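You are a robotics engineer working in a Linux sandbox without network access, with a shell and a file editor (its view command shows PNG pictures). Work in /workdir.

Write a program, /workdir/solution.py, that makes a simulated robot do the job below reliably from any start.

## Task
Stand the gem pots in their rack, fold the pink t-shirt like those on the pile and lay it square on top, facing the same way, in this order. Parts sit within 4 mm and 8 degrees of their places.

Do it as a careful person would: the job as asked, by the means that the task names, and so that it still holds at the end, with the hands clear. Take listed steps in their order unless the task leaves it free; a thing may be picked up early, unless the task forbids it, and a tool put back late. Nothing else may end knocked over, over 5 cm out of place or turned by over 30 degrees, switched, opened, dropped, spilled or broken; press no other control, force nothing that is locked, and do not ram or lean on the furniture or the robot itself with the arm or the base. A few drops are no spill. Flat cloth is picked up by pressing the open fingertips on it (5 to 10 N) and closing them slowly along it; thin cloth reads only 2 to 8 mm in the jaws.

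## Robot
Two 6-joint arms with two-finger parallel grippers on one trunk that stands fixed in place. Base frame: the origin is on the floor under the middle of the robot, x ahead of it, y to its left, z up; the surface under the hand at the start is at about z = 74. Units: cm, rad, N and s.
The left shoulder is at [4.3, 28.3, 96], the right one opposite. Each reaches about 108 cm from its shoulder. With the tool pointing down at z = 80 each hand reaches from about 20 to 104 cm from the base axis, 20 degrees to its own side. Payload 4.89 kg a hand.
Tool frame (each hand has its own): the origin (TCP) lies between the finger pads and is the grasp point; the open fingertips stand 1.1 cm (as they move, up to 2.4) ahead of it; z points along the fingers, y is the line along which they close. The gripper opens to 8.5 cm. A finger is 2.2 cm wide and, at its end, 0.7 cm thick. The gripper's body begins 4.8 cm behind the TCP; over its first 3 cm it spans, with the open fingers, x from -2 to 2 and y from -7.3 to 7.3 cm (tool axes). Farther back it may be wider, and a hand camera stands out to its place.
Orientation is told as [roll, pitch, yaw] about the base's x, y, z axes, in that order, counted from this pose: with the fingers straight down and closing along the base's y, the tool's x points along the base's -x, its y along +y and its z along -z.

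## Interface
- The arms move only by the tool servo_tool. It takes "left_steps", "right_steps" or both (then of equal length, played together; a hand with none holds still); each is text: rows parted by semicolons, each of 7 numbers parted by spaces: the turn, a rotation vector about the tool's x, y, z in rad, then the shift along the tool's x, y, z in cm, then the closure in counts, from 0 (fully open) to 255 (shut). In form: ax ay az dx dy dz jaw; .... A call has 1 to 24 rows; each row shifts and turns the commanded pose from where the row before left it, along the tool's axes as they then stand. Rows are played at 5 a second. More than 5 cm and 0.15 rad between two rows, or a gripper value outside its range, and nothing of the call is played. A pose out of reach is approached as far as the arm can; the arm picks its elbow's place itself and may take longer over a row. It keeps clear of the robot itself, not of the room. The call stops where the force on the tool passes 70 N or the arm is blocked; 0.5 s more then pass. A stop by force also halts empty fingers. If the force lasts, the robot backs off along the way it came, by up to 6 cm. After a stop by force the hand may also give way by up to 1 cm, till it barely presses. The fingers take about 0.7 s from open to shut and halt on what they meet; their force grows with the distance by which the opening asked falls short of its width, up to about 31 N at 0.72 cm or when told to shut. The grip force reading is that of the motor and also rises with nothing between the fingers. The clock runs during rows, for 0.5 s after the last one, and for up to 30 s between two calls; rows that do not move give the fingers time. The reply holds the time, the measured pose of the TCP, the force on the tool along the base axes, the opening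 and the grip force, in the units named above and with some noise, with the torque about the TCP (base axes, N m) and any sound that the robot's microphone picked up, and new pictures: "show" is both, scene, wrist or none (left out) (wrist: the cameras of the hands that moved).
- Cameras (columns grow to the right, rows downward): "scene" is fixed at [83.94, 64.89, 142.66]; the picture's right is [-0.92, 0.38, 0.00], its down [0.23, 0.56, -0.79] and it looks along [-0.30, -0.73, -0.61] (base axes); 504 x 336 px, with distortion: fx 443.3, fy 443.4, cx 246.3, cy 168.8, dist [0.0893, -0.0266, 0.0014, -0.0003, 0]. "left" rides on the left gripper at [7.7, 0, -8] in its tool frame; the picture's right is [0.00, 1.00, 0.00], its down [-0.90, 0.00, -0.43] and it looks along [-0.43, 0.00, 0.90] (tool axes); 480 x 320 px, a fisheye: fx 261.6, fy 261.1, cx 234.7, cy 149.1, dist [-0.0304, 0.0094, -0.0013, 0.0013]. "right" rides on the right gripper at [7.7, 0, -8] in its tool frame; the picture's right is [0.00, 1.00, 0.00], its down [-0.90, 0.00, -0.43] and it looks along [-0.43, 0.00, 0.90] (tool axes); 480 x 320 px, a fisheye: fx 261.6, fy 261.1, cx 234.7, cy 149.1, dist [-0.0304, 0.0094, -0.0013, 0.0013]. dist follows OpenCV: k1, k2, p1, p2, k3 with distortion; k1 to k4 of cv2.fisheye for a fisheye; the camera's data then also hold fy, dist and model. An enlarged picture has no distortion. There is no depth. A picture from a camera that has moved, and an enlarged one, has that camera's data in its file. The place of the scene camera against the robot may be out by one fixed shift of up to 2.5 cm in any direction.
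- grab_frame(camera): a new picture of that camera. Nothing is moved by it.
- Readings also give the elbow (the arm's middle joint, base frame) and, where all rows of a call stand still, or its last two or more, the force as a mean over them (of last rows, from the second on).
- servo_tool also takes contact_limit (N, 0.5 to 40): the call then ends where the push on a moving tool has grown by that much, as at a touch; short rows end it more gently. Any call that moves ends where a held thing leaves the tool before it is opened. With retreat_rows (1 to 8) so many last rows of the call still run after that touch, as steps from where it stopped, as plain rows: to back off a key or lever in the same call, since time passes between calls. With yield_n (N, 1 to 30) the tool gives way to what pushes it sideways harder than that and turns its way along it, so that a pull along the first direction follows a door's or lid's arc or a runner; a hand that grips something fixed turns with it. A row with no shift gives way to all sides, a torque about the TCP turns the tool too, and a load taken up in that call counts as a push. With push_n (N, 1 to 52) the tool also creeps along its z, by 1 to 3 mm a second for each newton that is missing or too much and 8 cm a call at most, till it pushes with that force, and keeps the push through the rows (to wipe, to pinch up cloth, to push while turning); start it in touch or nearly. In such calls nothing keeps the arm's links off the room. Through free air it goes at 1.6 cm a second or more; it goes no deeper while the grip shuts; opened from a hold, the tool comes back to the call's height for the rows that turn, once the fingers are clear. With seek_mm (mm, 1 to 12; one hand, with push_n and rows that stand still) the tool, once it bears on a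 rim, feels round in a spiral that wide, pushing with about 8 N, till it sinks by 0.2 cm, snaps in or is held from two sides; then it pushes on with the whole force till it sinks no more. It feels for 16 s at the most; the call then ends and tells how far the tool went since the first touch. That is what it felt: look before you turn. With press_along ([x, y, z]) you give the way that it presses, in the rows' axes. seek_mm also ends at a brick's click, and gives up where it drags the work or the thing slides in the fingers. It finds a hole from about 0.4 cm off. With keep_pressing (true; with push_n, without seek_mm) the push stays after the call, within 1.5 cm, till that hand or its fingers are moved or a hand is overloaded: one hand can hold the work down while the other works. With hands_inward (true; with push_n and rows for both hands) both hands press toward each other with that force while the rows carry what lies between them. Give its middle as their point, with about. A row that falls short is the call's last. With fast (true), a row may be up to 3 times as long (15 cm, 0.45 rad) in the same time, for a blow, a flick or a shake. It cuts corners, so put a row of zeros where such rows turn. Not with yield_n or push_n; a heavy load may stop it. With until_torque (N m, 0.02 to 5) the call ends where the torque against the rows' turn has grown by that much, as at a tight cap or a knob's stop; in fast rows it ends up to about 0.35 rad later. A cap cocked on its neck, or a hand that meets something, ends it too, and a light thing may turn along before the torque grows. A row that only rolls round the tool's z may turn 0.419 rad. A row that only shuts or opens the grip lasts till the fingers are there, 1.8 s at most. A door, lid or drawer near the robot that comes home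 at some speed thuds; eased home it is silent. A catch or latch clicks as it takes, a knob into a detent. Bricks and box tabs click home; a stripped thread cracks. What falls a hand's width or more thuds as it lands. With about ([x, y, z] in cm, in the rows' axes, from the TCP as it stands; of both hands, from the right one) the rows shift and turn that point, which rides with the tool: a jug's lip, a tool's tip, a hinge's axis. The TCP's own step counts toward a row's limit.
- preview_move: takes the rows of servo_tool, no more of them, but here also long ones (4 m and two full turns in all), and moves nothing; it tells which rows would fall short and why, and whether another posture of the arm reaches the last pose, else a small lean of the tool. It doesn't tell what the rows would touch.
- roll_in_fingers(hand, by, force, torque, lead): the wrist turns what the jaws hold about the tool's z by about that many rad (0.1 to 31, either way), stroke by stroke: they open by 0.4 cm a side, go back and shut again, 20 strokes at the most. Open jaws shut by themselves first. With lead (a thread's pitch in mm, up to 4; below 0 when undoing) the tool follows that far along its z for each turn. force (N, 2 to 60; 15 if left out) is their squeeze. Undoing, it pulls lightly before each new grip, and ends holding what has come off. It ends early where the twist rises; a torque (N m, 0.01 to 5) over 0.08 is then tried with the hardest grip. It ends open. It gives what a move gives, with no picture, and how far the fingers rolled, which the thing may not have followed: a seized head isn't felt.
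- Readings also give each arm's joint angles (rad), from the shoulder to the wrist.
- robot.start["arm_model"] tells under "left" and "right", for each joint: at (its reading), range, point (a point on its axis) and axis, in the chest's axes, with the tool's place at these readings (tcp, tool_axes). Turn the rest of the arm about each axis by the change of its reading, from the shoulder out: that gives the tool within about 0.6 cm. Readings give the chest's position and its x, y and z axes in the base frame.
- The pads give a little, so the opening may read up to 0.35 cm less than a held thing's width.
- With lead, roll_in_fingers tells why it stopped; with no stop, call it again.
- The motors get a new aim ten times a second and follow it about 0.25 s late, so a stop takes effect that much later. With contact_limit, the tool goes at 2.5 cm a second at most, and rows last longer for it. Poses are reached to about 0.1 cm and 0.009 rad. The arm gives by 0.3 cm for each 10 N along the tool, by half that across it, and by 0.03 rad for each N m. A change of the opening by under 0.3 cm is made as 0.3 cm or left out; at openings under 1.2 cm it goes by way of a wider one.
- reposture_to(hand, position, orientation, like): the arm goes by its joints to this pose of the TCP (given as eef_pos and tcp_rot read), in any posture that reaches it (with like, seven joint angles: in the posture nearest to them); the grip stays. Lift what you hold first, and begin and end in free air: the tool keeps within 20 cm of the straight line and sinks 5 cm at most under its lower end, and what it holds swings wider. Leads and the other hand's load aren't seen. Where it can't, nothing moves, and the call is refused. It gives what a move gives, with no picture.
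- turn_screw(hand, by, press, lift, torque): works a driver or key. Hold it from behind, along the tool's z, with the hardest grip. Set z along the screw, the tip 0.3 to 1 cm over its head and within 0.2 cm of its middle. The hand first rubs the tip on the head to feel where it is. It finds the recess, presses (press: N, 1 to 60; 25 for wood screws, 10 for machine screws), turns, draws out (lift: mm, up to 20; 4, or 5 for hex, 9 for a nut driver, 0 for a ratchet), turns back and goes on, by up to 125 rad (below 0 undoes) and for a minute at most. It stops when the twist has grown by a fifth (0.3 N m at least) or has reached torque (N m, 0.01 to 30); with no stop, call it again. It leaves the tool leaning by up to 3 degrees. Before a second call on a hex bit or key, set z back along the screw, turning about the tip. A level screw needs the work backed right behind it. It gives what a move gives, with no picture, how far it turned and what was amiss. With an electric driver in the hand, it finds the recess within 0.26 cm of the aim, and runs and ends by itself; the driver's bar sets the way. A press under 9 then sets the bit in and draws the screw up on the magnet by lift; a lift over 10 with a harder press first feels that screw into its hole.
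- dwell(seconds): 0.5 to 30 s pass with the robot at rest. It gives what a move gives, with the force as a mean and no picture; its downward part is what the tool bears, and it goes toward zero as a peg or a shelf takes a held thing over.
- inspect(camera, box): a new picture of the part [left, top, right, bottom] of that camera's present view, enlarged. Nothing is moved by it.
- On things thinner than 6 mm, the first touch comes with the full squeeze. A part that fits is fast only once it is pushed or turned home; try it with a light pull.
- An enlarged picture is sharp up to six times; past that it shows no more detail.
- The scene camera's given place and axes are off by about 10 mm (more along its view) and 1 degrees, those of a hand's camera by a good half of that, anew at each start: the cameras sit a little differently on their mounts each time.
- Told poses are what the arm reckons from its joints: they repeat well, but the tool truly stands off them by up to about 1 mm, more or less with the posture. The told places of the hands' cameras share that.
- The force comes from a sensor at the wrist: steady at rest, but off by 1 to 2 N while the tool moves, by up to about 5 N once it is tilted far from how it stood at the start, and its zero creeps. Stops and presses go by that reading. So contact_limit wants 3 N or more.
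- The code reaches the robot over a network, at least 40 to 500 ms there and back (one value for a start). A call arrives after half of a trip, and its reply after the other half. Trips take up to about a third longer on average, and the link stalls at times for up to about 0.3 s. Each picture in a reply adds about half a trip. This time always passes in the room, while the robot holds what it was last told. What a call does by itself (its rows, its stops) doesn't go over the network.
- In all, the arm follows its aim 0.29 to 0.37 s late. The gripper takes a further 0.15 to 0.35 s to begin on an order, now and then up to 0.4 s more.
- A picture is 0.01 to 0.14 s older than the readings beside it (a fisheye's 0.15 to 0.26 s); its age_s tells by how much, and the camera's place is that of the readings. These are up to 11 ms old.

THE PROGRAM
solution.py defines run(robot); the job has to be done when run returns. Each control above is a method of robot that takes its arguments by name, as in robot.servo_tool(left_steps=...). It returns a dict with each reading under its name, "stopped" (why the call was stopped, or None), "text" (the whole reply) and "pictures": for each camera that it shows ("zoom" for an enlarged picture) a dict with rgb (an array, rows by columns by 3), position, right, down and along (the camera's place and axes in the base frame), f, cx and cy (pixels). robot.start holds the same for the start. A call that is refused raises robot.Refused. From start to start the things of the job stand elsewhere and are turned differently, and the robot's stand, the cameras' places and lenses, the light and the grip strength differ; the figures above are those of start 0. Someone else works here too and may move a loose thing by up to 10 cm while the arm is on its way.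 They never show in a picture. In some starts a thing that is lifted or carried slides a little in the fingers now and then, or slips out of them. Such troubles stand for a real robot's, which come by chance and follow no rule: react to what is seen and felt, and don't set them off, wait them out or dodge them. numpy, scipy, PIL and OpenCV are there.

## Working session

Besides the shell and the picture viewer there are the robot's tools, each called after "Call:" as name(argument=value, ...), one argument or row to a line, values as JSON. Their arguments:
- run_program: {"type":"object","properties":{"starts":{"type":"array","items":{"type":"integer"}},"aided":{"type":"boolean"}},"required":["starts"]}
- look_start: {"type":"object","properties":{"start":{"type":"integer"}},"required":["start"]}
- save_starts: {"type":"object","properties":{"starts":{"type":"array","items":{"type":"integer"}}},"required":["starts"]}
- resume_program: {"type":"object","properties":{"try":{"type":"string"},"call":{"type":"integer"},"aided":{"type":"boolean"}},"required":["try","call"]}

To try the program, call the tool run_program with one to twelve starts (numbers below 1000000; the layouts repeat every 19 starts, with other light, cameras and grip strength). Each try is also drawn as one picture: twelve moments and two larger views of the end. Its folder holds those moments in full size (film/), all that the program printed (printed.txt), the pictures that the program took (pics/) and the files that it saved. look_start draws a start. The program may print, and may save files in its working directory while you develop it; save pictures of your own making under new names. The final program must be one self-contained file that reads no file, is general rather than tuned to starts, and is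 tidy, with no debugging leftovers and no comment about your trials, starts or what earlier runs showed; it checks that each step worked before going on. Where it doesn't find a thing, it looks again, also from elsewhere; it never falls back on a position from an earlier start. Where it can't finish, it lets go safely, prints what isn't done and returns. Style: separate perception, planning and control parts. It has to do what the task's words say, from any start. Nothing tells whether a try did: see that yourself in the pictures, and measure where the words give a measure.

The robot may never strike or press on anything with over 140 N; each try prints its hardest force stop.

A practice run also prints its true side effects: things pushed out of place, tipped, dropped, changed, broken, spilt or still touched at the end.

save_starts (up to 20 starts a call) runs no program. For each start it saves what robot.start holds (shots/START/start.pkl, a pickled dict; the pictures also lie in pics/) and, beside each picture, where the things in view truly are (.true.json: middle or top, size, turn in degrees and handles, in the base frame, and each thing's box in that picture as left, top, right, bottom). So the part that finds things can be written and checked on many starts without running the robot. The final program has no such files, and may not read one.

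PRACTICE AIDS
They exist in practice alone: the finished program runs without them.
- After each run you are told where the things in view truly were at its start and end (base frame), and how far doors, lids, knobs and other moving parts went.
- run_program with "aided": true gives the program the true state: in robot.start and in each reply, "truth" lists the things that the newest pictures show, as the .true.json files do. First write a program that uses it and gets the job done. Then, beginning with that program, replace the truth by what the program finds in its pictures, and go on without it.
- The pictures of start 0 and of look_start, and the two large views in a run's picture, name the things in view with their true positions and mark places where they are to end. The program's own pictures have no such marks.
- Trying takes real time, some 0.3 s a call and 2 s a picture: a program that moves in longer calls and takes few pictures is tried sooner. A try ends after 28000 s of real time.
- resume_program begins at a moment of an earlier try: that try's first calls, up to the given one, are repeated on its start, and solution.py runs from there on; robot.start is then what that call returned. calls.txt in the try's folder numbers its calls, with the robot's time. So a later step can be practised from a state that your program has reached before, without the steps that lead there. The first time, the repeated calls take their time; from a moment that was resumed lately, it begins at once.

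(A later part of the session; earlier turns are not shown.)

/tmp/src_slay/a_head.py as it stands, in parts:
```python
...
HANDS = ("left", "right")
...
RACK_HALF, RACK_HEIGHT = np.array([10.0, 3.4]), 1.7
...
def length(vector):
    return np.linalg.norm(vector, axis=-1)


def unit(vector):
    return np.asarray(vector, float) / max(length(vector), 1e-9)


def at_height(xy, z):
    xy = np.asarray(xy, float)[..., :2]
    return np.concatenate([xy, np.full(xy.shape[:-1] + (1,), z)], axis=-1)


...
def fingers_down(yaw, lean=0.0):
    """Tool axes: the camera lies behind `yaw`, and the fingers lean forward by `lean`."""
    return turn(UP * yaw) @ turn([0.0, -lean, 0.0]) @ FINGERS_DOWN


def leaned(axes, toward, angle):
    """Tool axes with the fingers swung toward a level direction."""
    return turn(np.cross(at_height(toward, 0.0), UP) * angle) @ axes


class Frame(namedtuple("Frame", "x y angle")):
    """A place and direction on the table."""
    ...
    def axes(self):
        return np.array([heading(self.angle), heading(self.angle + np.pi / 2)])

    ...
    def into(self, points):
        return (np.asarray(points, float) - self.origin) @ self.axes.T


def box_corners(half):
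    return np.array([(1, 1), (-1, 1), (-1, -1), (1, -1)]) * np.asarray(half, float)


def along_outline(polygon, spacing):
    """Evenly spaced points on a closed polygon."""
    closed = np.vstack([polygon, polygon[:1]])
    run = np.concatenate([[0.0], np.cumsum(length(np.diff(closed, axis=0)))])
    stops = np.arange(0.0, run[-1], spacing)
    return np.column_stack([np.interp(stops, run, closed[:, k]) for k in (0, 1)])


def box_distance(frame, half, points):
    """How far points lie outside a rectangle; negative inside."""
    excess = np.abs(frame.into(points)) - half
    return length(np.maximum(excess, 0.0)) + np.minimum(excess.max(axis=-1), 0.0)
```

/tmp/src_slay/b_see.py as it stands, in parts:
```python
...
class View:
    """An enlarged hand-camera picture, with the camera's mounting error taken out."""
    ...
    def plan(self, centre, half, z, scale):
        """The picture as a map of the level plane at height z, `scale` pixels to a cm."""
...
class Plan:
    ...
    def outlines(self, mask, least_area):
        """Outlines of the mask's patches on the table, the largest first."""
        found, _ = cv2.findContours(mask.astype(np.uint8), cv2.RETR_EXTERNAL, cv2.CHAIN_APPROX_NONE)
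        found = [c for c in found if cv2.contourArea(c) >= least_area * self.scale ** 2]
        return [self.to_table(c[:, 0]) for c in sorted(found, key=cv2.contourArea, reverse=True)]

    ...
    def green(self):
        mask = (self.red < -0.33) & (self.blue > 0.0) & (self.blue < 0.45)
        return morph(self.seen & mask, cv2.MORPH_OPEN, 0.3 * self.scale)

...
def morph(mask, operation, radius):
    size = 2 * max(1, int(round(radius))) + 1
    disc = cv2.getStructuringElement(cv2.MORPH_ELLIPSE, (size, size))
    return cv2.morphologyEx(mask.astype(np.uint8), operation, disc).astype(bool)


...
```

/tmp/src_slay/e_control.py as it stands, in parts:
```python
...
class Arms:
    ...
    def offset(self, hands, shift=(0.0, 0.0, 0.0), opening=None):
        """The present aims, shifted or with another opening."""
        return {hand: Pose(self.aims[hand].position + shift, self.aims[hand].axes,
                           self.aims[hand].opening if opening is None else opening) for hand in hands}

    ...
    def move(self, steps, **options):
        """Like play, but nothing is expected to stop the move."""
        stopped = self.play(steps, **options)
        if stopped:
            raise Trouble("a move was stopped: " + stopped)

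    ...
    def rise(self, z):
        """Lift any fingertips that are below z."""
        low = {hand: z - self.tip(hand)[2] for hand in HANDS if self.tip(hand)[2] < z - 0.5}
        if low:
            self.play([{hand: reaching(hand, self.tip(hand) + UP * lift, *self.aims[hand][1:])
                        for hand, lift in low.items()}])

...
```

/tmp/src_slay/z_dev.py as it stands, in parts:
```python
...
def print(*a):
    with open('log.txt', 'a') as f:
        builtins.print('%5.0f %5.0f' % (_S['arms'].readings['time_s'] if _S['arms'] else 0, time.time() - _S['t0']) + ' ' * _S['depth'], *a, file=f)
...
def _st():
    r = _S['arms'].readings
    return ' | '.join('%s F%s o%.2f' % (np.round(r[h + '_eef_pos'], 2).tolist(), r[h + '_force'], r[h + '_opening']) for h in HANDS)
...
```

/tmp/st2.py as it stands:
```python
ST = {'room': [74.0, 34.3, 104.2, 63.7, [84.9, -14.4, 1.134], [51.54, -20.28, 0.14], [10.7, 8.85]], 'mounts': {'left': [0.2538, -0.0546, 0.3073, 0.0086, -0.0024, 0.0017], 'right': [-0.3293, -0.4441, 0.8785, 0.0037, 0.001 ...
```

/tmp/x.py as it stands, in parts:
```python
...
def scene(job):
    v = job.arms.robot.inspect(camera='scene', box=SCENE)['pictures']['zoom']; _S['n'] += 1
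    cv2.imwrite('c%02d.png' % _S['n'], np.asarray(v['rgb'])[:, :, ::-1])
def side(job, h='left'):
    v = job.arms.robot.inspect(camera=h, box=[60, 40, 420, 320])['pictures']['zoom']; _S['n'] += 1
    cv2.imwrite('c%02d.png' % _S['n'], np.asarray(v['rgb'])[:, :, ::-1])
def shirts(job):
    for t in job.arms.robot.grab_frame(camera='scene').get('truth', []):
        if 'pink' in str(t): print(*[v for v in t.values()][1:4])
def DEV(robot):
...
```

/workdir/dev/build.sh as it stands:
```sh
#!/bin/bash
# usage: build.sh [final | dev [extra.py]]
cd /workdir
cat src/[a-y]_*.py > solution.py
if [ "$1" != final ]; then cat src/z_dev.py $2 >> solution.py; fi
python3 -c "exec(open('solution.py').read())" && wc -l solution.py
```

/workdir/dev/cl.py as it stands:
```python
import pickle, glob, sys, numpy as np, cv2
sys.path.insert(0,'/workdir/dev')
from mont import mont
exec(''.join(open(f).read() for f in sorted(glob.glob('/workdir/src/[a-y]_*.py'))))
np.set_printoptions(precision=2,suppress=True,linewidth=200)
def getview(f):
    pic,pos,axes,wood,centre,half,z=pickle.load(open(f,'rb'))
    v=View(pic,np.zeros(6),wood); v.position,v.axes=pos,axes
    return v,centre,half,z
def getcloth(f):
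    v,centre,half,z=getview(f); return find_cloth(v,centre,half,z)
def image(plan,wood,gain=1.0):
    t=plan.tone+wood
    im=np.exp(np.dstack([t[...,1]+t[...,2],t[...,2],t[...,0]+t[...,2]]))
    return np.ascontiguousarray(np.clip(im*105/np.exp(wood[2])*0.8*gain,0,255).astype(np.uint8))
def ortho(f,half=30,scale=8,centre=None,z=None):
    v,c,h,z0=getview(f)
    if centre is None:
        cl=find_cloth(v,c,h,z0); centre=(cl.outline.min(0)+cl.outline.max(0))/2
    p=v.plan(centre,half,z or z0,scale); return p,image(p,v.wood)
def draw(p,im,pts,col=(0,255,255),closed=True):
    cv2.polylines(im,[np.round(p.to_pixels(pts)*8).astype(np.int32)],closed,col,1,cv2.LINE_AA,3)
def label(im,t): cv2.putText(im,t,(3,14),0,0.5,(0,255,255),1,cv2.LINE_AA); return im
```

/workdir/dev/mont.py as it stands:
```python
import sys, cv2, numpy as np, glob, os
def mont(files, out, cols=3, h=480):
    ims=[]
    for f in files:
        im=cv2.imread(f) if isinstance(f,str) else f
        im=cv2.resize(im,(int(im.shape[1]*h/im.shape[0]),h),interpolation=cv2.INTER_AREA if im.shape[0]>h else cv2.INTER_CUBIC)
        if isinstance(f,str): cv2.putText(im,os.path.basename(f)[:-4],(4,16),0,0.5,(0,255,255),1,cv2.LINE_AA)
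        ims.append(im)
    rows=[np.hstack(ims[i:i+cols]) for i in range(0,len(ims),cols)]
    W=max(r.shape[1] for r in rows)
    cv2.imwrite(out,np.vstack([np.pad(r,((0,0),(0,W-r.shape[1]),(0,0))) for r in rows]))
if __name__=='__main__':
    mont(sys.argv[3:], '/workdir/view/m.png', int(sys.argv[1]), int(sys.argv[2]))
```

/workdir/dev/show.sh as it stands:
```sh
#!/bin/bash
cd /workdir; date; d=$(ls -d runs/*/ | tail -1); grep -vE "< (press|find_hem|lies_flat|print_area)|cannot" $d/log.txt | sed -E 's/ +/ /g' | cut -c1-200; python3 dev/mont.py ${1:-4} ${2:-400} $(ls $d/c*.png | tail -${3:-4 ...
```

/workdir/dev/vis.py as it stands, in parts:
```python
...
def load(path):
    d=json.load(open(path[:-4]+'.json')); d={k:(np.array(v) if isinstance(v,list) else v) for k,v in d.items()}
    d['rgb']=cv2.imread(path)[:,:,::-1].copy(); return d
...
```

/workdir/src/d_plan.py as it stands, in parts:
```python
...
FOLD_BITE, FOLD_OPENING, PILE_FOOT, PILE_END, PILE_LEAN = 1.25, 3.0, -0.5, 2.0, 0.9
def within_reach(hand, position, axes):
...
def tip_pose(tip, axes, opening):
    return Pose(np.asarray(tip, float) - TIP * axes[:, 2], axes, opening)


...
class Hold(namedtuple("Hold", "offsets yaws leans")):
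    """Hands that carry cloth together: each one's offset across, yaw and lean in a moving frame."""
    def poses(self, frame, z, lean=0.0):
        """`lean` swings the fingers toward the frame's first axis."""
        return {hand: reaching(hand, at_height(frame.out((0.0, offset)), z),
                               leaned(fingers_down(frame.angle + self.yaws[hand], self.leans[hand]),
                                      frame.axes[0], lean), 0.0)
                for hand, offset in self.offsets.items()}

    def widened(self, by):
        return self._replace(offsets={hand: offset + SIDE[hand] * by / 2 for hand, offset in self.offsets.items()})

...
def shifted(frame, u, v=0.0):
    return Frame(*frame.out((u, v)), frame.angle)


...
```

View /workdir/view/m.png

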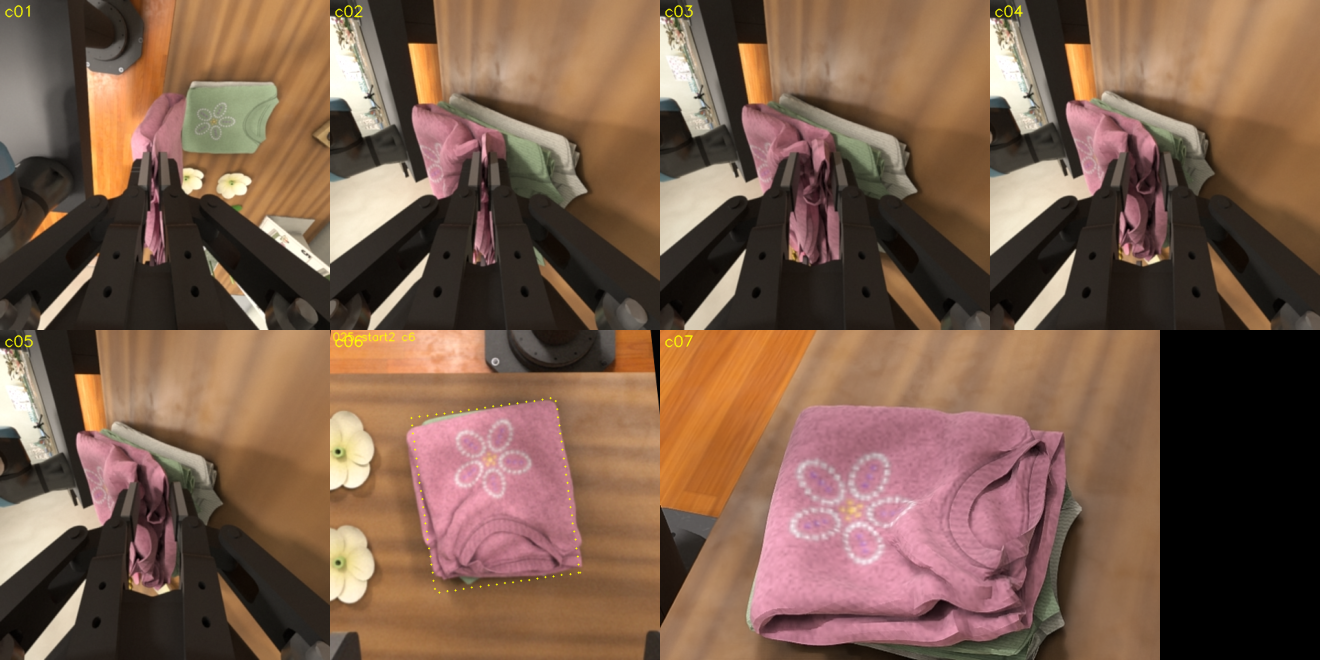

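```bash
cd /workdir; cat > /tmp/t20.py <<'E'
exec(open('/workdir/dev/cl.py').read())
import json
for s in range(19):
    T={}
    for f in glob.glob(f'/workdir/shots/{s}/pics/*.true.json'):
        d=json.load(open(f))
        for t in (d if isinstance(d,list) else d.get('things',[])): T.setdefault(t['name'],t)
    g=T.get('folded green t-shirt'); r=T.get('pot rack')
    if g is None: print(s, list(T)); continue
    pile=Frame(*g['centre'][:2], np.radians(g['yaw']+90))
    out=[]
    for u in (5.5,12):
        tip=at_height(pile.out((u,7)),80.2)
        ok=[l for l in np.arange(-0.5,1.3,0.1) if within_reach('left',*tip_pose(tip,leaned(fingers_down(pile.angle-np.pi/2),pile.axes[0],-l),0)[:2])]
        out.append(round(max(ok),1) if ok else None)
    print(s,g['centre'],g['yaw'],g['size'],'maxlean',out,'rack',r['centre'][:2],r['yaw'],'gap %.1f'%box_distance(Frame(*r['centre'][:2],np.radians(r['yaw'])),RACK_HALF,pile.out(along_outline(box_corners((11.5,9.5)),1))).min())
E
python3 /tmp/t20.py
cat > /tmp/fin.py <<'E'
PILE_LEAN = 0.6
def FINISH(job, arms, pile):
    arms.move([arms.offset(HANDS, opening=4.5)], rest=1); side(job, 'right')
    arms.move([arms.offset(HANDS, at_height(pile.axes[0] * 3.5, 0.5))], pace=1.5); side(job, 'right'); print(_st())
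    arms.move([arms.offset(HANDS, at_height(pile.axes[0] * 4.5, 0.0))], pace=1.5); side(job, 'right'); print(_st())
    arms.rise(92.0)
E
cat /tmp/st2.py /tmp/lay.py /tmp/fin.py > /tmp/x.py; dev/build.sh dev /tmp/x.py
```

```text
0 [45.5, -32.7, 77.1] -86.0 [18.9, 22.9, 2.1] maxlean [np.float64(0.6), np.float64(0.3)] rack [83.2, -12.9] 13.0 gap 18.3
1 [46.2, -27.1, 77.1] -90.0 [18.9, 22.9, 2.1] maxlean [np.float64(0.7), np.float64(0.4)] rack [71.0, -20.5] 82.0 gap 8.5
2 [51.6, -20.3, 77.1] -83.0 [18.9, 22.9, 2.1] maxlean [np.float64(0.8), np.float64(0.6)] rack [84.9, -14.4] 65.0 gap 14.1
3 [57.7, -35.9, 77.1] -89.0 [18.9, 22.9, 2.1] maxlean [np.float64(-0.1), np.float64(-0.3)] rack [91.7, -30.8] 70.0 gap 15.8
4 [42.0, -22.4, 77.1] -87.0 [18.9, 22.9, 2.1] maxlean [np.float64(1.1), np.float64(0.8)] rack [80.0, -18.5] 45.0 gap 16.9
5 [54.5, -26.7, 77.1] -94.0 [18.9, 22.9, 2.1] maxlean [np.float64(0.3), np.float64(0.1)] rack [86.4, -13.0] -61.0 gap 16.3
6 [41.5, -24.6, 77.1] -100.0 [18.9, 22.9, 2.1] maxlean [np.float64(0.7), np.float64(0.5)] rack [77.4, -12.3] 31.0 gap 12.9
7 [51.8, -36.1, 77.1] -90.0 [18.9, 22.9, 2.1] maxlean [np.float64(0.1), np.float64(-0.1)] rack [88.4, -16.6] -37.0 gap 20.1
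8 [57.2, -23.2, 77.1] -83.0 [18.9, 22.9, 2.1] maxlean [np.float64(0.5), np.float64(0.3)] rack [84.1, -14.9] 3.0 gap 6.0
9 [50.5, -15.8, 77.1] -89.0 [18.9, 22.9, 2.1] maxlean [np.float64(0.9), np.float64(0.6)] rack [80.8, -5.1] 94.0 gap 15.6
10 [47.4, -32.7, 77.1] -83.0 [18.9, 22.9, 2.1] maxlean [np.float64(0.6), np.float64(0.3)] rack [78.3, -27.4] -59.0 gap 12.6
11 [50.6, -13.2, 77.1] -90.0 [18.9, 22.9, 2.1] maxlean [np.float64(0.9), np.float64(0.7)] rack [75.7, 9.1] 92.0 gap 10.9
12 [59.7, -31.1, 77.1] -96.0 [18.9, 22.9, 2.1] maxlean [np.float64(-0.0), np.float64(-0.3)] rack [91.8, -13.0] -128.0 gap 11.6
13 [40.0, -26.8, 77.1] -91.0 [18.9, 22.9, 2.1] maxlean [np.float64(0.9), np.float64(0.6)] rack [68.8, -12.3] 177.0 gap 7.4
14 [57.7, -32.1, 77.1] -83.0 [18.9, 22.9, 2.1] maxlean [np.float64(0.1), np.float64(-0.1)] rack [81.9, -6.4] -73.0 gap 14.3
15 [41.3, -26.1, 77.1] -99.0 [18.9, 22.9, 2.1] maxlean [np.float64(0.7), np.float64(0.5)] rack [68.4, -31.2] -5.0 gap 5.9
16 [45.0, -42.5, 77.1] -94.0 [18.9, 22.9, 2.1] maxlean [np.float64(-0.0), np.float64(-0.3)] rack [76.1, -20.9] 107.0 gap 18.5
17 [55.0, -26.7, 77.1] -93.0 [18.9, 22.9, 2.1] maxlean [np.float64(0.3), np.float64(0.1)] rack [85.4, -7.0] -151.0 gap 11.4
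18 [56.0, -26.9, 77.1] -94.0 [18.9, 22.9, 2.1] maxlean [np.float64(0.3), np.float64(-0.0)] rack [87.7, -21.3] -77.0 gap 15.0
1672 solution.py
```

Call:
resume_program(
  try="runs/024_start2",
  call=185,
  aided=true,
)

```text
start 2: the program ran to its end; ended at 428 s after 19 calls; force stops 0; side effects: none; picture: runs/026_start2/film.png
truly, at the start (base frame, cm): pot rack middle [84.9, -14.4, 74.8], turned 65.0 degrees; gem pot middle [50.1, 0.0, 75.9], turned -82.0 degrees; gem pot middle [64.5, 8.8, 75.9], turned 142.0 degrees; gem pot middle [58.1, 0.8, 75.9], turned -136.0 degrees; pink t-shirt middle [64.8, 27.7, 76.6], its own corners (two of the hem, then the upper outer ends) [[66.4, 26.9, 74.1], [63.7, 33.0, 74.1], [61.8, 36.8, 74.5], [70.6, 19.7, 74.1]], the middle of its top edge [65.9, 39.2, 74.1], 24% lying open; folded green t-shirt middle [51.6, -20.3, 77.1], turned -83.0 degrees; folded white t-shirt middle [52.8, -19.4, 75.0], turned -86.0 degrees; wide petal ring middle [45.8, -41.7, 75.1], turned -80.0 degrees; wide petal ring middle [60.8, -41.7, 75.1], turned -90.0 degrees
truly, at the end (base frame, cm): pot rack middle [84.9, -14.4, 74.8], turned 65.0 degrees; gem pot middle [82.1, -20.6, 76.5], turned -105.0 degrees; gem pot middle [87.8, -8.3, 76.5], turned 85.0 degrees; gem pot middle [84.9, -14.5, 76.5], turned -160.0 degrees; pink t-shirt middle [50.9, -20.3, 79.5], its own corners (two of the hem, then the upper outer ends) [[61.0, -14.8, 80.2], [58.2, -21.9, 79.6], [51.9, -14.0, 79.5], [54.1, -24.8, 79.2]], the middle of its top edge [60.9, -17.5, 79.7], 26% lying open; folded green t-shirt middle [51.6, -20.3, 77.1], turned -83.0 degrees; folded white t-shirt middle [52.8, -19.4, 75.0], turned -86.0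 degrees; wide petal ring middle [60.8, -41.7, 75.1], turned -90.0 degrees; wide petal ring middle [45.8, -41.7, 75.1], turned -80.0 degrees
```

```bash
cd /workdir; dev/show.sh 5 300 5
```

```text
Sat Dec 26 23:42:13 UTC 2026
 411 71 [57.71, -12.13, 82.23] F[-0.5, -3.0, 2.9] o0.53 | [59.81, -26.24, 82.26] F[-1.4, 0.4, 1.2] o0.65
 415 106 [61.18, -11.65, 82.66] F[-1.9, -2.7, 1.2] o4.51 | [63.29, -25.75, 82.71] F[-1.9, 0.0, 0.0] o4.51
 417 111 [65.74, -11.04, 82.68] F[-1.5, -2.3, 2.0] o4.51 | [67.72, -25.09, 82.79] F[-2.3, -0.6, -0.3] o4.51
 427 123 [50.9, -20.3, 79.5] [[40.5, -13.4, 79.0], [44.5, -31.0, 79.1], [62.3, -25.9, 80.2], [60.9, -9.6, 78.9]] 82.4
 427 123 END
```

View /workdir/view/m.png

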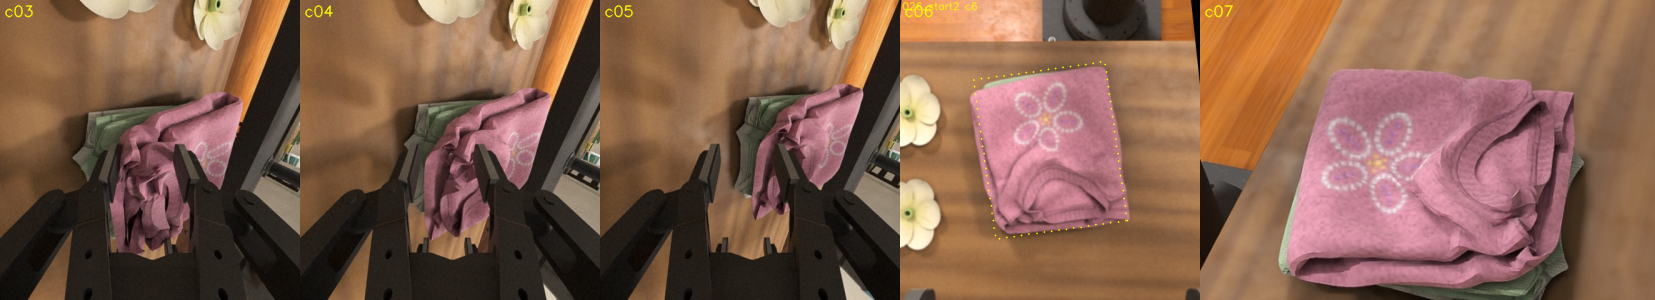

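```bash
cd /workdir; cat > /tmp/fin.py <<'E'
PILE_LEAN = 0.0; PILE_END = 2.0
def FINISH(job, arms, pile):
    arms.move([arms.offset(HANDS, opening=4.0)], rest=1); side(job, 'right')
    arms.move([arms.offset(HANDS, at_height(pile.axes[0] * 3.5, -0.3))], pace=1.5); side(job, 'right'); print(_st())
    arms.move([arms.offset(HANDS, at_height(pile.axes[0] * 4.5, 0.0))], pace=1.5); side(job, 'right'); print(_st())
    arms.rise(92.0)
E
cat /tmp/st2.py /tmp/lay.py /tmp/fin.py > /tmp/x.py; dev/build.sh dev /tmp/x.py
```

```text
1672 solution.py
```

Call:
resume_program(
  try="runs/024_start2",
  call=185,
  aided=true,
)

```text
start 2: the program ran to its end; ended at 428 s after 19 calls; force stops 0; side effects: none; picture: runs/027_start2/film.png
truly, at the start (base frame, cm): pot rack middle [84.9, -14.4, 74.8], turned 65.0 degrees; gem pot middle [50.1, 0.0, 75.9], turned -82.0 degrees; gem pot middle [64.5, 8.8, 75.9], turned 142.0 degrees; gem pot middle [58.1, 0.8, 75.9], turned -136.0 degrees; pink t-shirt middle [64.8, 27.7, 76.6], its own corners (two of the hem, then the upper outer ends) [[66.4, 26.9, 74.1], [63.7, 33.0, 74.1], [61.8, 36.8, 74.5], [70.6, 19.7, 74.1]], the middle of its top edge [65.9, 39.2, 74.1], 24% lying open; folded green t-shirt middle [51.6, -20.3, 77.1], turned -83.0 degrees; folded white t-shirt middle [52.8, -19.4, 75.0], turned -86.0 degrees; wide petal ring middle [45.8, -41.7, 75.1], turned -80.0 degrees; wide petal ring middle [60.8, -41.7, 75.1], turned -90.0 degrees
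truly, at the end (base frame, cm): pot rack middle [84.9, -14.4, 74.8], turned 65.0 degrees; gem pot middle [82.1, -20.6, 76.5], turned -105.0 degrees; gem pot middle [87.8, -8.3, 76.5], turned 85.0 degrees; gem pot middle [84.9, -14.5, 76.5], turned -160.0 degrees; pink t-shirt middle [51.9, -20.2, 79.4], its own corners (two of the hem, then the upper outer ends) [[61.8, -14.7, 80.1], [59.6, -21.8, 79.7], [52.8, -14.1, 79.5], [54.8, -24.8, 79.2]], the middle of its top edge [61.2, -17.3, 80.5], 27% lying open; folded green t-shirt middle [51.6, -20.3, 77.1], turned -83.0 degrees; folded white t-shirt middle [52.8, -19.4, 75.0], turned -86.0 degrees; wide petal ring middle [60.8, -41.7, 75.1], turned -90.0 degrees; wide petal ring middle [45.8, -41.7, 75.1], turned -80.0 degrees
```

```bash
cd /workdir; dev/show.sh 5 300 5
```

```text
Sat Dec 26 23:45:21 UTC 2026
 411 54 [56.44, -12.32, 82.69] F[0.5, -0.8, 1.8] o0.53 | [58.48, -26.41, 82.71] F[0.9, 0.4, 2.5] o0.65
 415 80 [59.88, -11.91, 82.41] F[-0.7, -0.4, -0.6] o4.00 | [61.98, -25.91, 82.34] F[0.4, -0.3, -0.2] o4.04
 417 90 [64.31, -11.24, 82.35] F[-1.0, -0.3, -0.7] o4.00 | [66.4, -25.29, 82.38] F[0.2, -0.3, 0.0] o4.04
 427 100 [51.9, -20.2, 79.4] [[41.7, -13.0, 79.9], [45.4, -30.9, 79.1], [64.3, -26.1, 79.2], [62.0, -9.5, 78.5]] 82.2
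 427 100 END
```

View /workdir/view/m.png

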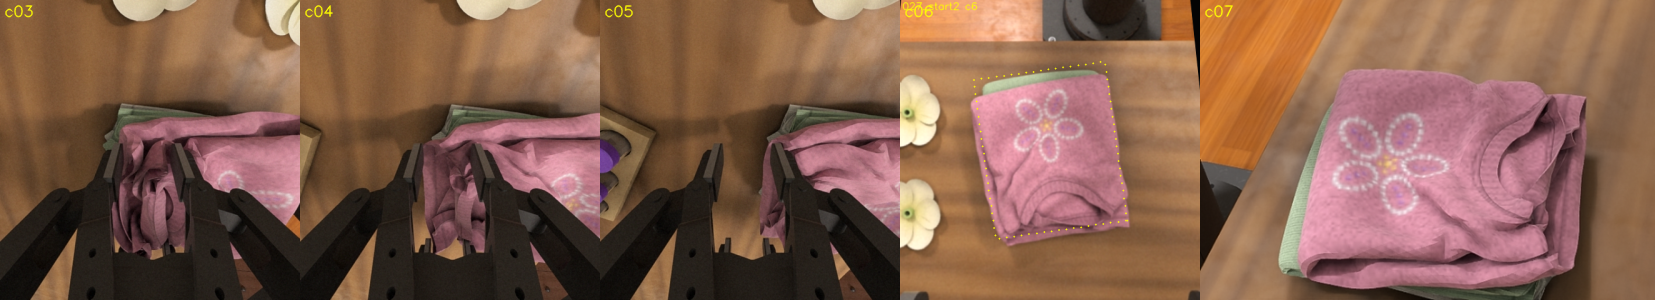

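```bash
cd /workdir; cat > /tmp/fin.py <<'E'
PILE_LEAN = 0.0; PILE_END = 2.0; PILE_FOOT = -1.5
def FINISH(job, arms, pile):
    arms.move([arms.offset(HANDS, opening=4.0)], rest=1)
    arms.move([arms.offset(HANDS, at_height(pile.axes[0] * 7.0, 0.5))], pace=1.5); print(_st()); shirts(job)
    arms.rise(85.0); side(job, 'right')
    hold = Hold({'left': 6.0, 'right': -6.0}, {'left': -np.pi / 2, 'right': np.pi / 2}, {'left': 0.15, 'right': 0.15})
    arms.move([hold.poses(shifted(pile, 1.0), 84.0)]); arms.move([hold.poses(shifted(pile, 2.0), 79.2)], pace=1.5); print(_st()); side(job, 'right')
    arms.move([hold.widened(1.0).poses(shifted(pile, 11.5), 79.2)], pace=1.0); print(_st()); side(job, 'right')
    arms.rise(92.0)
E
cat /tmp/st2.py /tmp/lay.py /tmp/fin.py > /tmp/x.py; dev/build.sh dev /tmp/x.py
```

```text
1675 solution.py
```

Call:
resume_program(
  try="runs/024_start2",
  call=185,
  aided=true,
)

```text
start 2: the program ran to its end; ended at 434 s after 23 calls; force stops 0; side effects: none; picture: runs/028_start2/film.png
truly, at the start (base frame, cm): pot rack middle [84.9, -14.4, 74.8], turned 65.0 degrees; gem pot middle [50.1, 0.0, 75.9], turned -82.0 degrees; gem pot middle [64.5, 8.8, 75.9], turned 142.0 degrees; gem pot middle [58.1, 0.8, 75.9], turned -136.0 degrees; pink t-shirt middle [64.8, 27.7, 76.6], its own corners (two of the hem, then the upper outer ends) [[66.4, 26.9, 74.1], [63.7, 33.0, 74.1], [61.8, 36.8, 74.5], [70.6, 19.7, 74.1]], the middle of its top edge [65.9, 39.2, 74.1], 24% lying open; folded green t-shirt middle [51.6, -20.3, 77.1], turned -83.0 degrees; folded white t-shirt middle [52.8, -19.4, 75.0], turned -86.0 degrees; wide petal ring middle [45.8, -41.7, 75.1], turned -80.0 degrees; wide petal ring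 middle [60.8, -41.7, 75.1], turned -90.0 degrees
truly, at the end (base frame, cm): pot rack middle [84.9, -14.4, 74.8], turned 65.0 degrees; gem pot middle [82.1, -20.6, 76.5], turned -105.0 degrees; gem pot middle [87.8, -8.3, 76.5], turned 85.0 degrees; gem pot middle [84.9, -14.5, 76.5], turned -160.0 degrees; pink t-shirt middle [57.7, -19.2, 78.9], its own corners (two of the hem, then the upper outer ends) [[65.7, -14.6, 74.7], [65.1, -21.1, 77.6], [59.4, -13.3, 79.5], [60.4, -24.1, 79.2]], the middle of its top edge [66.4, -16.9, 74.7], 24% lying open; folded green t-shirt middle [51.7, -20.3, 77.1], turned -83.0 degrees; folded white t-shirt middle [52.8, -19.4, 75.0], turned -86.0 degrees; wide petal ring middle [60.8, -41.7, 75.1], turned -90.0 degrees; wide petal ring middle [45.8, -41.7, 75.1], turned -80.0 degrees
```

```bash
cd /workdir; dev/show.sh 5 300 5
```

```text
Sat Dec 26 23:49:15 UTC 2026
 411 59 [55.44, -12.46, 82.72] F[0.6, -0.7, 2.0] o0.53 | [57.55, -26.52, 82.69] F[0.9, 0.4, 2.2] o0.65
 415 86 [62.39, -11.52, 83.18] F[-0.3, -0.4, -1.3] o4.00 | [64.42, -25.58, 83.17] F[0.5, -0.3, -0.2] o4.04
 415 88 [50.9, -20.3, 79.5] [[40.6, -13.3, 79.0], [44.4, -31.0, 79.0], [62.9, -26.4, 79.4], [61.0, -9.6, 79.0]] 82.4
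 420 100 [52.6, -13.65, 81.66] F[-0.2, -0.5, 2.3] o0.00 | [54.41, -26.2, 81.71] F[0.3, 0.3, 1.8] o0.00
 424 128 [61.97, -11.79, 81.62] F[-0.4, 0.2, 0.2] o0.00 | [63.9, -25.39, 81.68] F[0.4, 0.8, 0.7] o0.00
 433 151 [57.7, -19.2, 78.9] [[47.6, -11.9, 78.9], [50.7, -30.0, 79.8], [67.5, -25.8, 74.7], [65.1, -9.2, 77.6]] 81.8
 433 151 END
```

View /workdir/view/m.png

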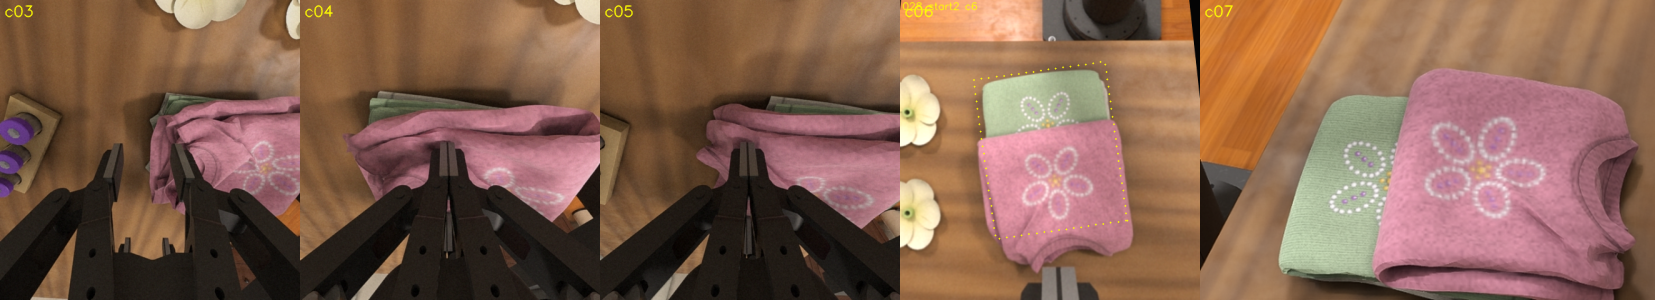

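```bash
cd /workdir; cat > /tmp/fin.py <<'E'
PILE_LEAN = 0.0; PILE_END = 2.0; PILE_FOOT = -3.0
def FINISH(job, arms, pile):
    arms.move([arms.offset(HANDS, opening=4.0)], rest=1)
    arms.move([arms.offset(HANDS, at_height(pile.axes[0] * 7.0, 0.0))], pace=1.5); print(_st()); shirts(job)
    arms.rise(85.0); scene(job)
    hold = Hold({'left': 6.3, 'right': -6.3}, {'left': -np.pi / 2, 'right': np.pi / 2}, {'left': 0.15, 'right': 0.15})
    arms.move([hold.poses(shifted(pile, 5.5), 84.0)]); arms.move([hold.poses(shifted(pile, 5.5), 79.4)], pace=1.5); print(_st()); side(job, 'right')
    arms.move([hold.widened(0.6).poses(shifted(pile, 9.0), 79.4)], pace=0.7); print(_st()); side(job, 'right')
    arms.rise(92.0)
E
cat /tmp/st2.py /tmp/lay.py /tmp/fin.py > /tmp/x.py; dev/build.sh dev /tmp/x.py
```

```text
1675 solution.py
```

Call:
resume_program(
  try="runs/024_start2",
  call=185,
  aided=true,
)

```text
start 2: the program ran to its end; ended at 435 s after 23 calls; force stops 0; side effects: none; picture: runs/029_start2/film.png
truly, at the start (base frame, cm): pot rack middle [84.9, -14.4, 74.8], turned 65.0 degrees; gem pot middle [50.1, 0.0, 75.9], turned -82.0 degrees; gem pot middle [64.5, 8.8, 75.9], turned 142.0 degrees; gem pot middle [58.1, 0.8, 75.9], turned -136.0 degrees; pink t-shirt middle [64.8, 27.7, 76.6], its own corners (two of the hem, then the upper outer ends) [[66.4, 26.9, 74.1], [63.7, 33.0, 74.1], [61.8, 36.8, 74.5], [70.6, 19.7, 74.1]], the middle of its top edge [65.9, 39.2, 74.1], 24% lying open; folded green t-shirt middle [51.6, -20.3, 77.1], turned -83.0 degrees; folded white t-shirt middle [52.8, -19.4, 75.0], turned -86.0 degrees; wide petal ring middle [45.8, -41.7, 75.1], turned -80.0 degrees; wide petal ring middle [60.8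, -41.7, 75.1], turned -90.0 degrees
truly, at the end (base frame, cm): pot rack middle [84.9, -14.4, 74.8], turned 65.0 degrees; gem pot middle [82.1, -20.6, 76.5], turned -105.0 degrees; gem pot middle [87.8, -8.3, 76.5], turned 85.0 degrees; gem pot middle [84.9, -14.5, 76.5], turned -160.0 degrees; pink t-shirt middle [49.2, -20.5, 79.4], its own corners (two of the hem, then the upper outer ends) [[59.2, -15.0, 79.9], [56.9, -22.2, 79.6], [50.2, -14.4, 79.5], [52.1, -25.2, 79.1]], the middle of its top edge [58.8, -17.9, 80.2], 27% lying open; folded green t-shirt middle [51.6, -20.3, 77.1], turned -83.0 degrees; folded white t-shirt middle [52.8, -19.4, 75.0], turned -86.0 degrees; wide petal ring middle [60.8, -41.7, 75.1], turned -90.0 degrees; wide petal ring middle [45.8, -41.7, 75.1], turned -80.0 degrees
```

```bash
cd /workdir; dev/show.sh 5 300 5
```

```text
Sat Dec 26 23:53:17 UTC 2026
 411 69 [53.96, -12.65, 82.77] F[0.5, -0.6, 2.1] o0.53 | [56.01, -26.76, 82.76] F[1.0, 0.8, 2.6] o0.65
 415 103 [60.86, -11.71, 82.61] F[-1.1, -1.1, -0.7] o4.00 | [62.97, -25.74, 82.68] F[0.3, 0.1, 0.3] o4.04
 415 105 [49.1, -20.6, 79.4] [[39.1, -13.4, 79.5], [42.6, -31.2, 79.0], [61.2, -26.5, 79.4], [59.0, -9.9, 79.3]] 82.0
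 421 123 [56.06, -12.9, 81.79] F[0.5, -0.4, 1.0] o0.00 | [58.02, -26.0, 81.9] F[0.6, 0.4, 1.1] o0.00
 424 139 [59.45, -12.12, 81.82] F[-0.4, -0.3, 0.0] o0.00 | [61.46, -25.82, 81.86] F[0.6, 0.7, 0.4] o0.00
 433 155 [49.2, -20.5, 79.4] [[39.1, -13.4, 79.6], [42.6, -31.2, 79.0], [61.5, -26.7, 78.5], [59.0, -9.8, 79.1]] 81.9
 433 155 END
```

View /workdir/view/m.png

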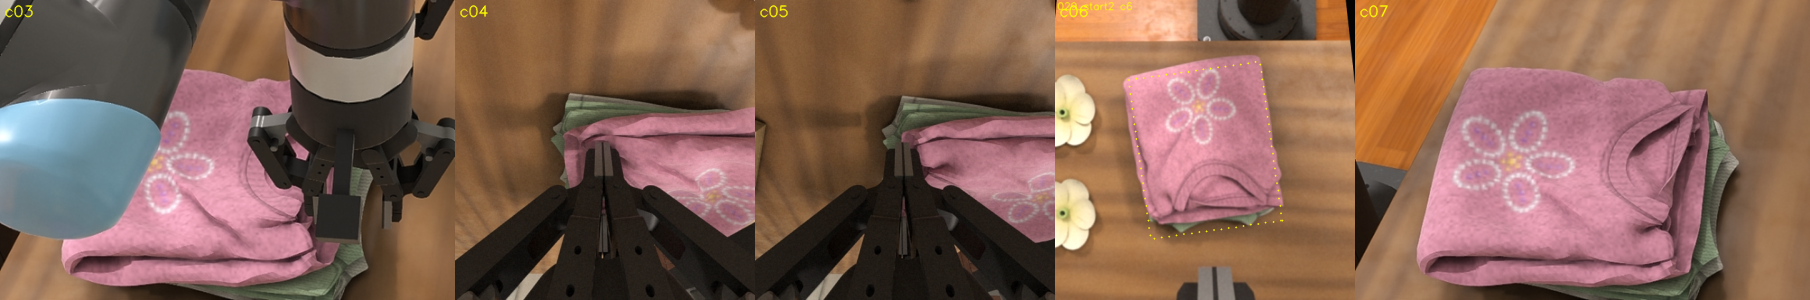

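```bash
cd /workdir; sed -i "s/print(\*\[v for v in t.values()\]\[1:4\])/print(*[v for v in t.values()][1:4], 'neck-fold %.1f hem-fold %s' % (along(t, t['neck']), [round(along(t, c), 1) for c in t['own_corners'][:2]]))/" /tmp/lay.py; cat >> /tmp/lay.py <<'E'
def along(t, p):
    c = np.array(sorted(t['corners']))[:2, :2]; d = unit(c[0] - c[1]); return float(abs(np.cross(d, np.array(p[:2]) - c[0])))
E
cat > /tmp/fin.py <<'E'
PILE_LEAN = 0.0; PILE_END = 2.0; PILE_FOOT = -4.5
def FINISH(job, arms, pile):
    arms.move([arms.offset(HANDS, opening=4.0)], rest=1)
    arms.move([arms.offset(HANDS, at_height(pile.axes[0] * 7.0, 0.0))], pace=1.5); print(_st()); shirts(job)
    arms.rise(85.0); side(job, 'left')
    hold = Hold({'left': 6.3, 'right': -6.3}, {'left': -np.pi / 2, 'right': np.pi / 2}, {'left': 0.15, 'right': 0.15})
    arms.move([hold.poses(shifted(pile, 1.5), 84.0)]); arms.move([hold.poses(shifted(pile, 1.5), 79.05)], pace=1.5); print(_st()); side(job, 'left')
    arms.move([hold.widened(0.6).poses(shifted(pile, 7.0), 79.05)], pace=0.7); print(_st()); side(job, 'left')
    arms.rise(92.0)
E
cat /tmp/st2.py /tmp/lay.py /tmp/fin.py > /tmp/x.py; dev/build.sh dev /tmp/x.py
```

```text
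1677 solution.py
```

Call:
resume_program(
  try="runs/024_start2",
  call=185,
  aided=true,
)

```text
start 2: the program ran to its end; ended at 434 s after 23 calls; force stops 0; side effects: none; picture: runs/030_start2/film.png
truly, at the start (base frame, cm): pot rack middle [84.9, -14.4, 74.8], turned 65.0 degrees; gem pot middle [50.1, 0.0, 75.9], turned -82.0 degrees; gem pot middle [64.5, 8.8, 75.9], turned 142.0 degrees; gem pot middle [58.1, 0.8, 75.9], turned -136.0 degrees; pink t-shirt middle [64.8, 27.7, 76.6], its own corners (two of the hem, then the upper outer ends) [[66.4, 26.9, 74.1], [63.7, 33.0, 74.1], [61.8, 36.8, 74.5], [70.6, 19.7, 74.1]], the middle of its top edge [65.9, 39.2, 74.1], 24% lying open; folded green t-shirt middle [51.6, -20.3, 77.1], turned -83.0 degrees; folded white t-shirt middle [52.8, -19.4, 75.0], turned -86.0 degrees; wide petal ring middle [45.8, -41.7, 75.1], turned -80.0 degrees; wide petal ring middle [60.8, -41.7, 75.1], turned -90.0 degrees
truly, at the end (base frame, cm): pot rack middle [84.9, -14.4, 74.8], turned 65.0 degrees; gem pot middle [82.1, -20.6, 76.5], turned -105.0 degrees; gem pot middle [87.8, -8.3, 76.5], turned 85.0 degrees; gem pot middle [84.9, -14.5, 76.5], turned -160.0 degrees; pink t-shirt middle [50.9, -20.7, 79.4], its own corners (two of the hem, then the upper outer ends) [[60.2, -14.6, 79.6], [59.0, -21.9, 79.4], [51.6, -14.5, 79.5], [54.0, -25.2, 79.2]], the middle of its top edge [61.1, -17.2, 78.6], 27% lying open; folded green t-shirt middle [51.7, -20.3, 77.1], turned -83.0 degrees; folded white t-shirt middle [52.8, -19.4, 75.0], turned -86.0 degrees; wide petal ring middle [60.8, -41.7, 75.1], turned -90.0 degrees; wide petal ring middle [45.8, -41.7, 75.1], turned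 -80.0 degrees
```

```bash
cd /workdir; dev/show.sh 5 300 5
```

```text
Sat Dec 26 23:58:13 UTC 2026
 411 60 [52.46, -12.87, 82.7] F[0.9, -0.7, 1.7] o0.53 | [54.55, -26.96, 82.7] F[0.7, 0.6, 2.6] o0.65
 415 91 [59.44, -11.93, 82.66] F[-0.8, -0.6, -0.9] o4.00 | [61.5, -25.98, 82.71] F[0.2, 0.1, 0.0] o4.04
 415 93 [48.0, -20.7, 79.4] [[38.2, -13.2, 79.7], [40.6, -30.7, 79.3], [60.2, -26.9, 79.0], [58.2, -9.9, 79.1]] 82.8 neck-fold 19.1 hem-fold [19.6, 16.0]
 420 107 [52.11, -13.43, 81.53] F[-0.2, -0.5, 2.6] o0.00 | [54.04, -26.55, 81.58] F[1.2, -0.1, 2.7] o0.00
 423 131 [57.47, -12.35, 81.55] F[-0.4, 0.1, 0.3] o0.00 | [59.53, -26.13, 81.63] F[-0.3, 0.1, 1.0] o0.00
 433 151 [50.9, -20.7, 79.4] [[40.1, -14.3, 79.5], [44.8, -32.1, 79.4], [63.2, -26.2, 78.9], [59.5, -9.3, 78.4]] 81.7 neck-fold 19.6 hem-fold [19.4, 16.3]
 433 151 END
```

View /workdir/view/m.png

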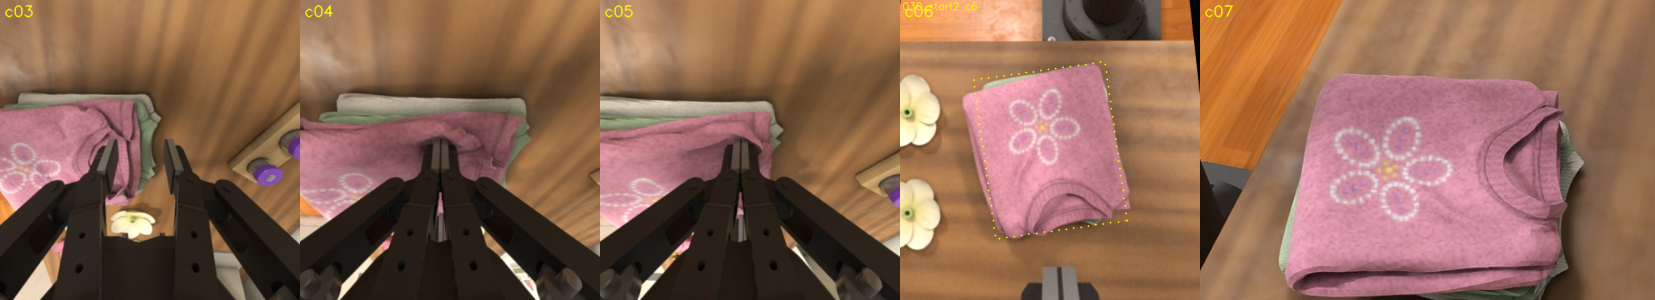

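```bash
cd /workdir; ls runs/017_start2/pics | tr '\n' ' ' | cut -c1-900; echo; cat > /tmp/t21.py <<'E'
exec(open('/workdir/dev/cl.py').read()); exec(open('/tmp/st2.py').read())
import json
best=[]
for f in sorted(glob.glob('/workdir/runs/017_start2/pics/*zoom*.json')):
    d=json.load(open(f)); 
    if 'position' not in d: continue
    p=np.array(d['position'])
    if length(p[:2]-(51.6,-20.3))<4 and p[2]<120: best.append(f)
print(best)
f=best[0]; d=json.load(open(f)); d['rgb']=cv2.imread(f[:-5]+'.png')[:,:,::-1]
v=View(d,np.array(ST['mounts']['right']),np.array(ST['woods']['right']))
fr=Frame(51.6,-20.3,np.radians(7)); ims=[]
for z in (77.1,):
    p=v.plan(fr.origin,15,z,24); im=image(p,v.wood)
    draw(p,im,fr.out(box_corners((11.45,9.45))))
    o=p.outlines(morph(p.green(),cv2.MORPH_CLOSE,3),100)[0]; l=fr.into(o); print(l.min(0),l.max(0)); ims.append(im)
mont(ims,'/workdir/view/m.png',1,600)
E
python3 /tmp/t21.py
```

```text
000_left.json 000_left.png 000_right.json 000_right.png 000_scene.json 000_scene.png 002_zoom.json 002_zoom.png 003_zoom.json 003_zoom.png 006_zoom.json 006_zoom.png 008_zoom.json 008_zoom.png 011_zoom.json 011_zoom.png 015_zoom.json 015_zoom.png 018_zoom.json 018_zoom.png 021_zoom.json 021_zoom.png 023_zoom.json 023_zoom.png 026_zoom.json 026_zoom.png 033_zoom.json 033_zoom.png 035_zoom.json 035_zoom.png 044_zoom.json 044_zoom.png 046_zoom.json 046_zoom.png 054_zoom.json 054_zoom.png 055_zoom.json 055_zoom.png 064_zoom.json 064_zoom.png 067_zoom.json 067_zoom.png 074_zoom.json 074_zoom.png 075_zoom.json 075_zoom.png 084_zoom.json 084_zoom.png 087_zoom.json 087_zoom.png 089_zoom.json 089_zoom.png 105_zoom.json 105_zoom.png 129_zoom.json 129_zoom.png 154_zoom.json 154_zoom.png 171_zoom.json 171_zoom.png 186_zoom.json 186_zoom.png 204_zoom.json 204_zoom.png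 

['/workdir/runs/017_start2/pics/087_zoom.json']
[-10.91  -8.91] [10.89  9.1 ]
```

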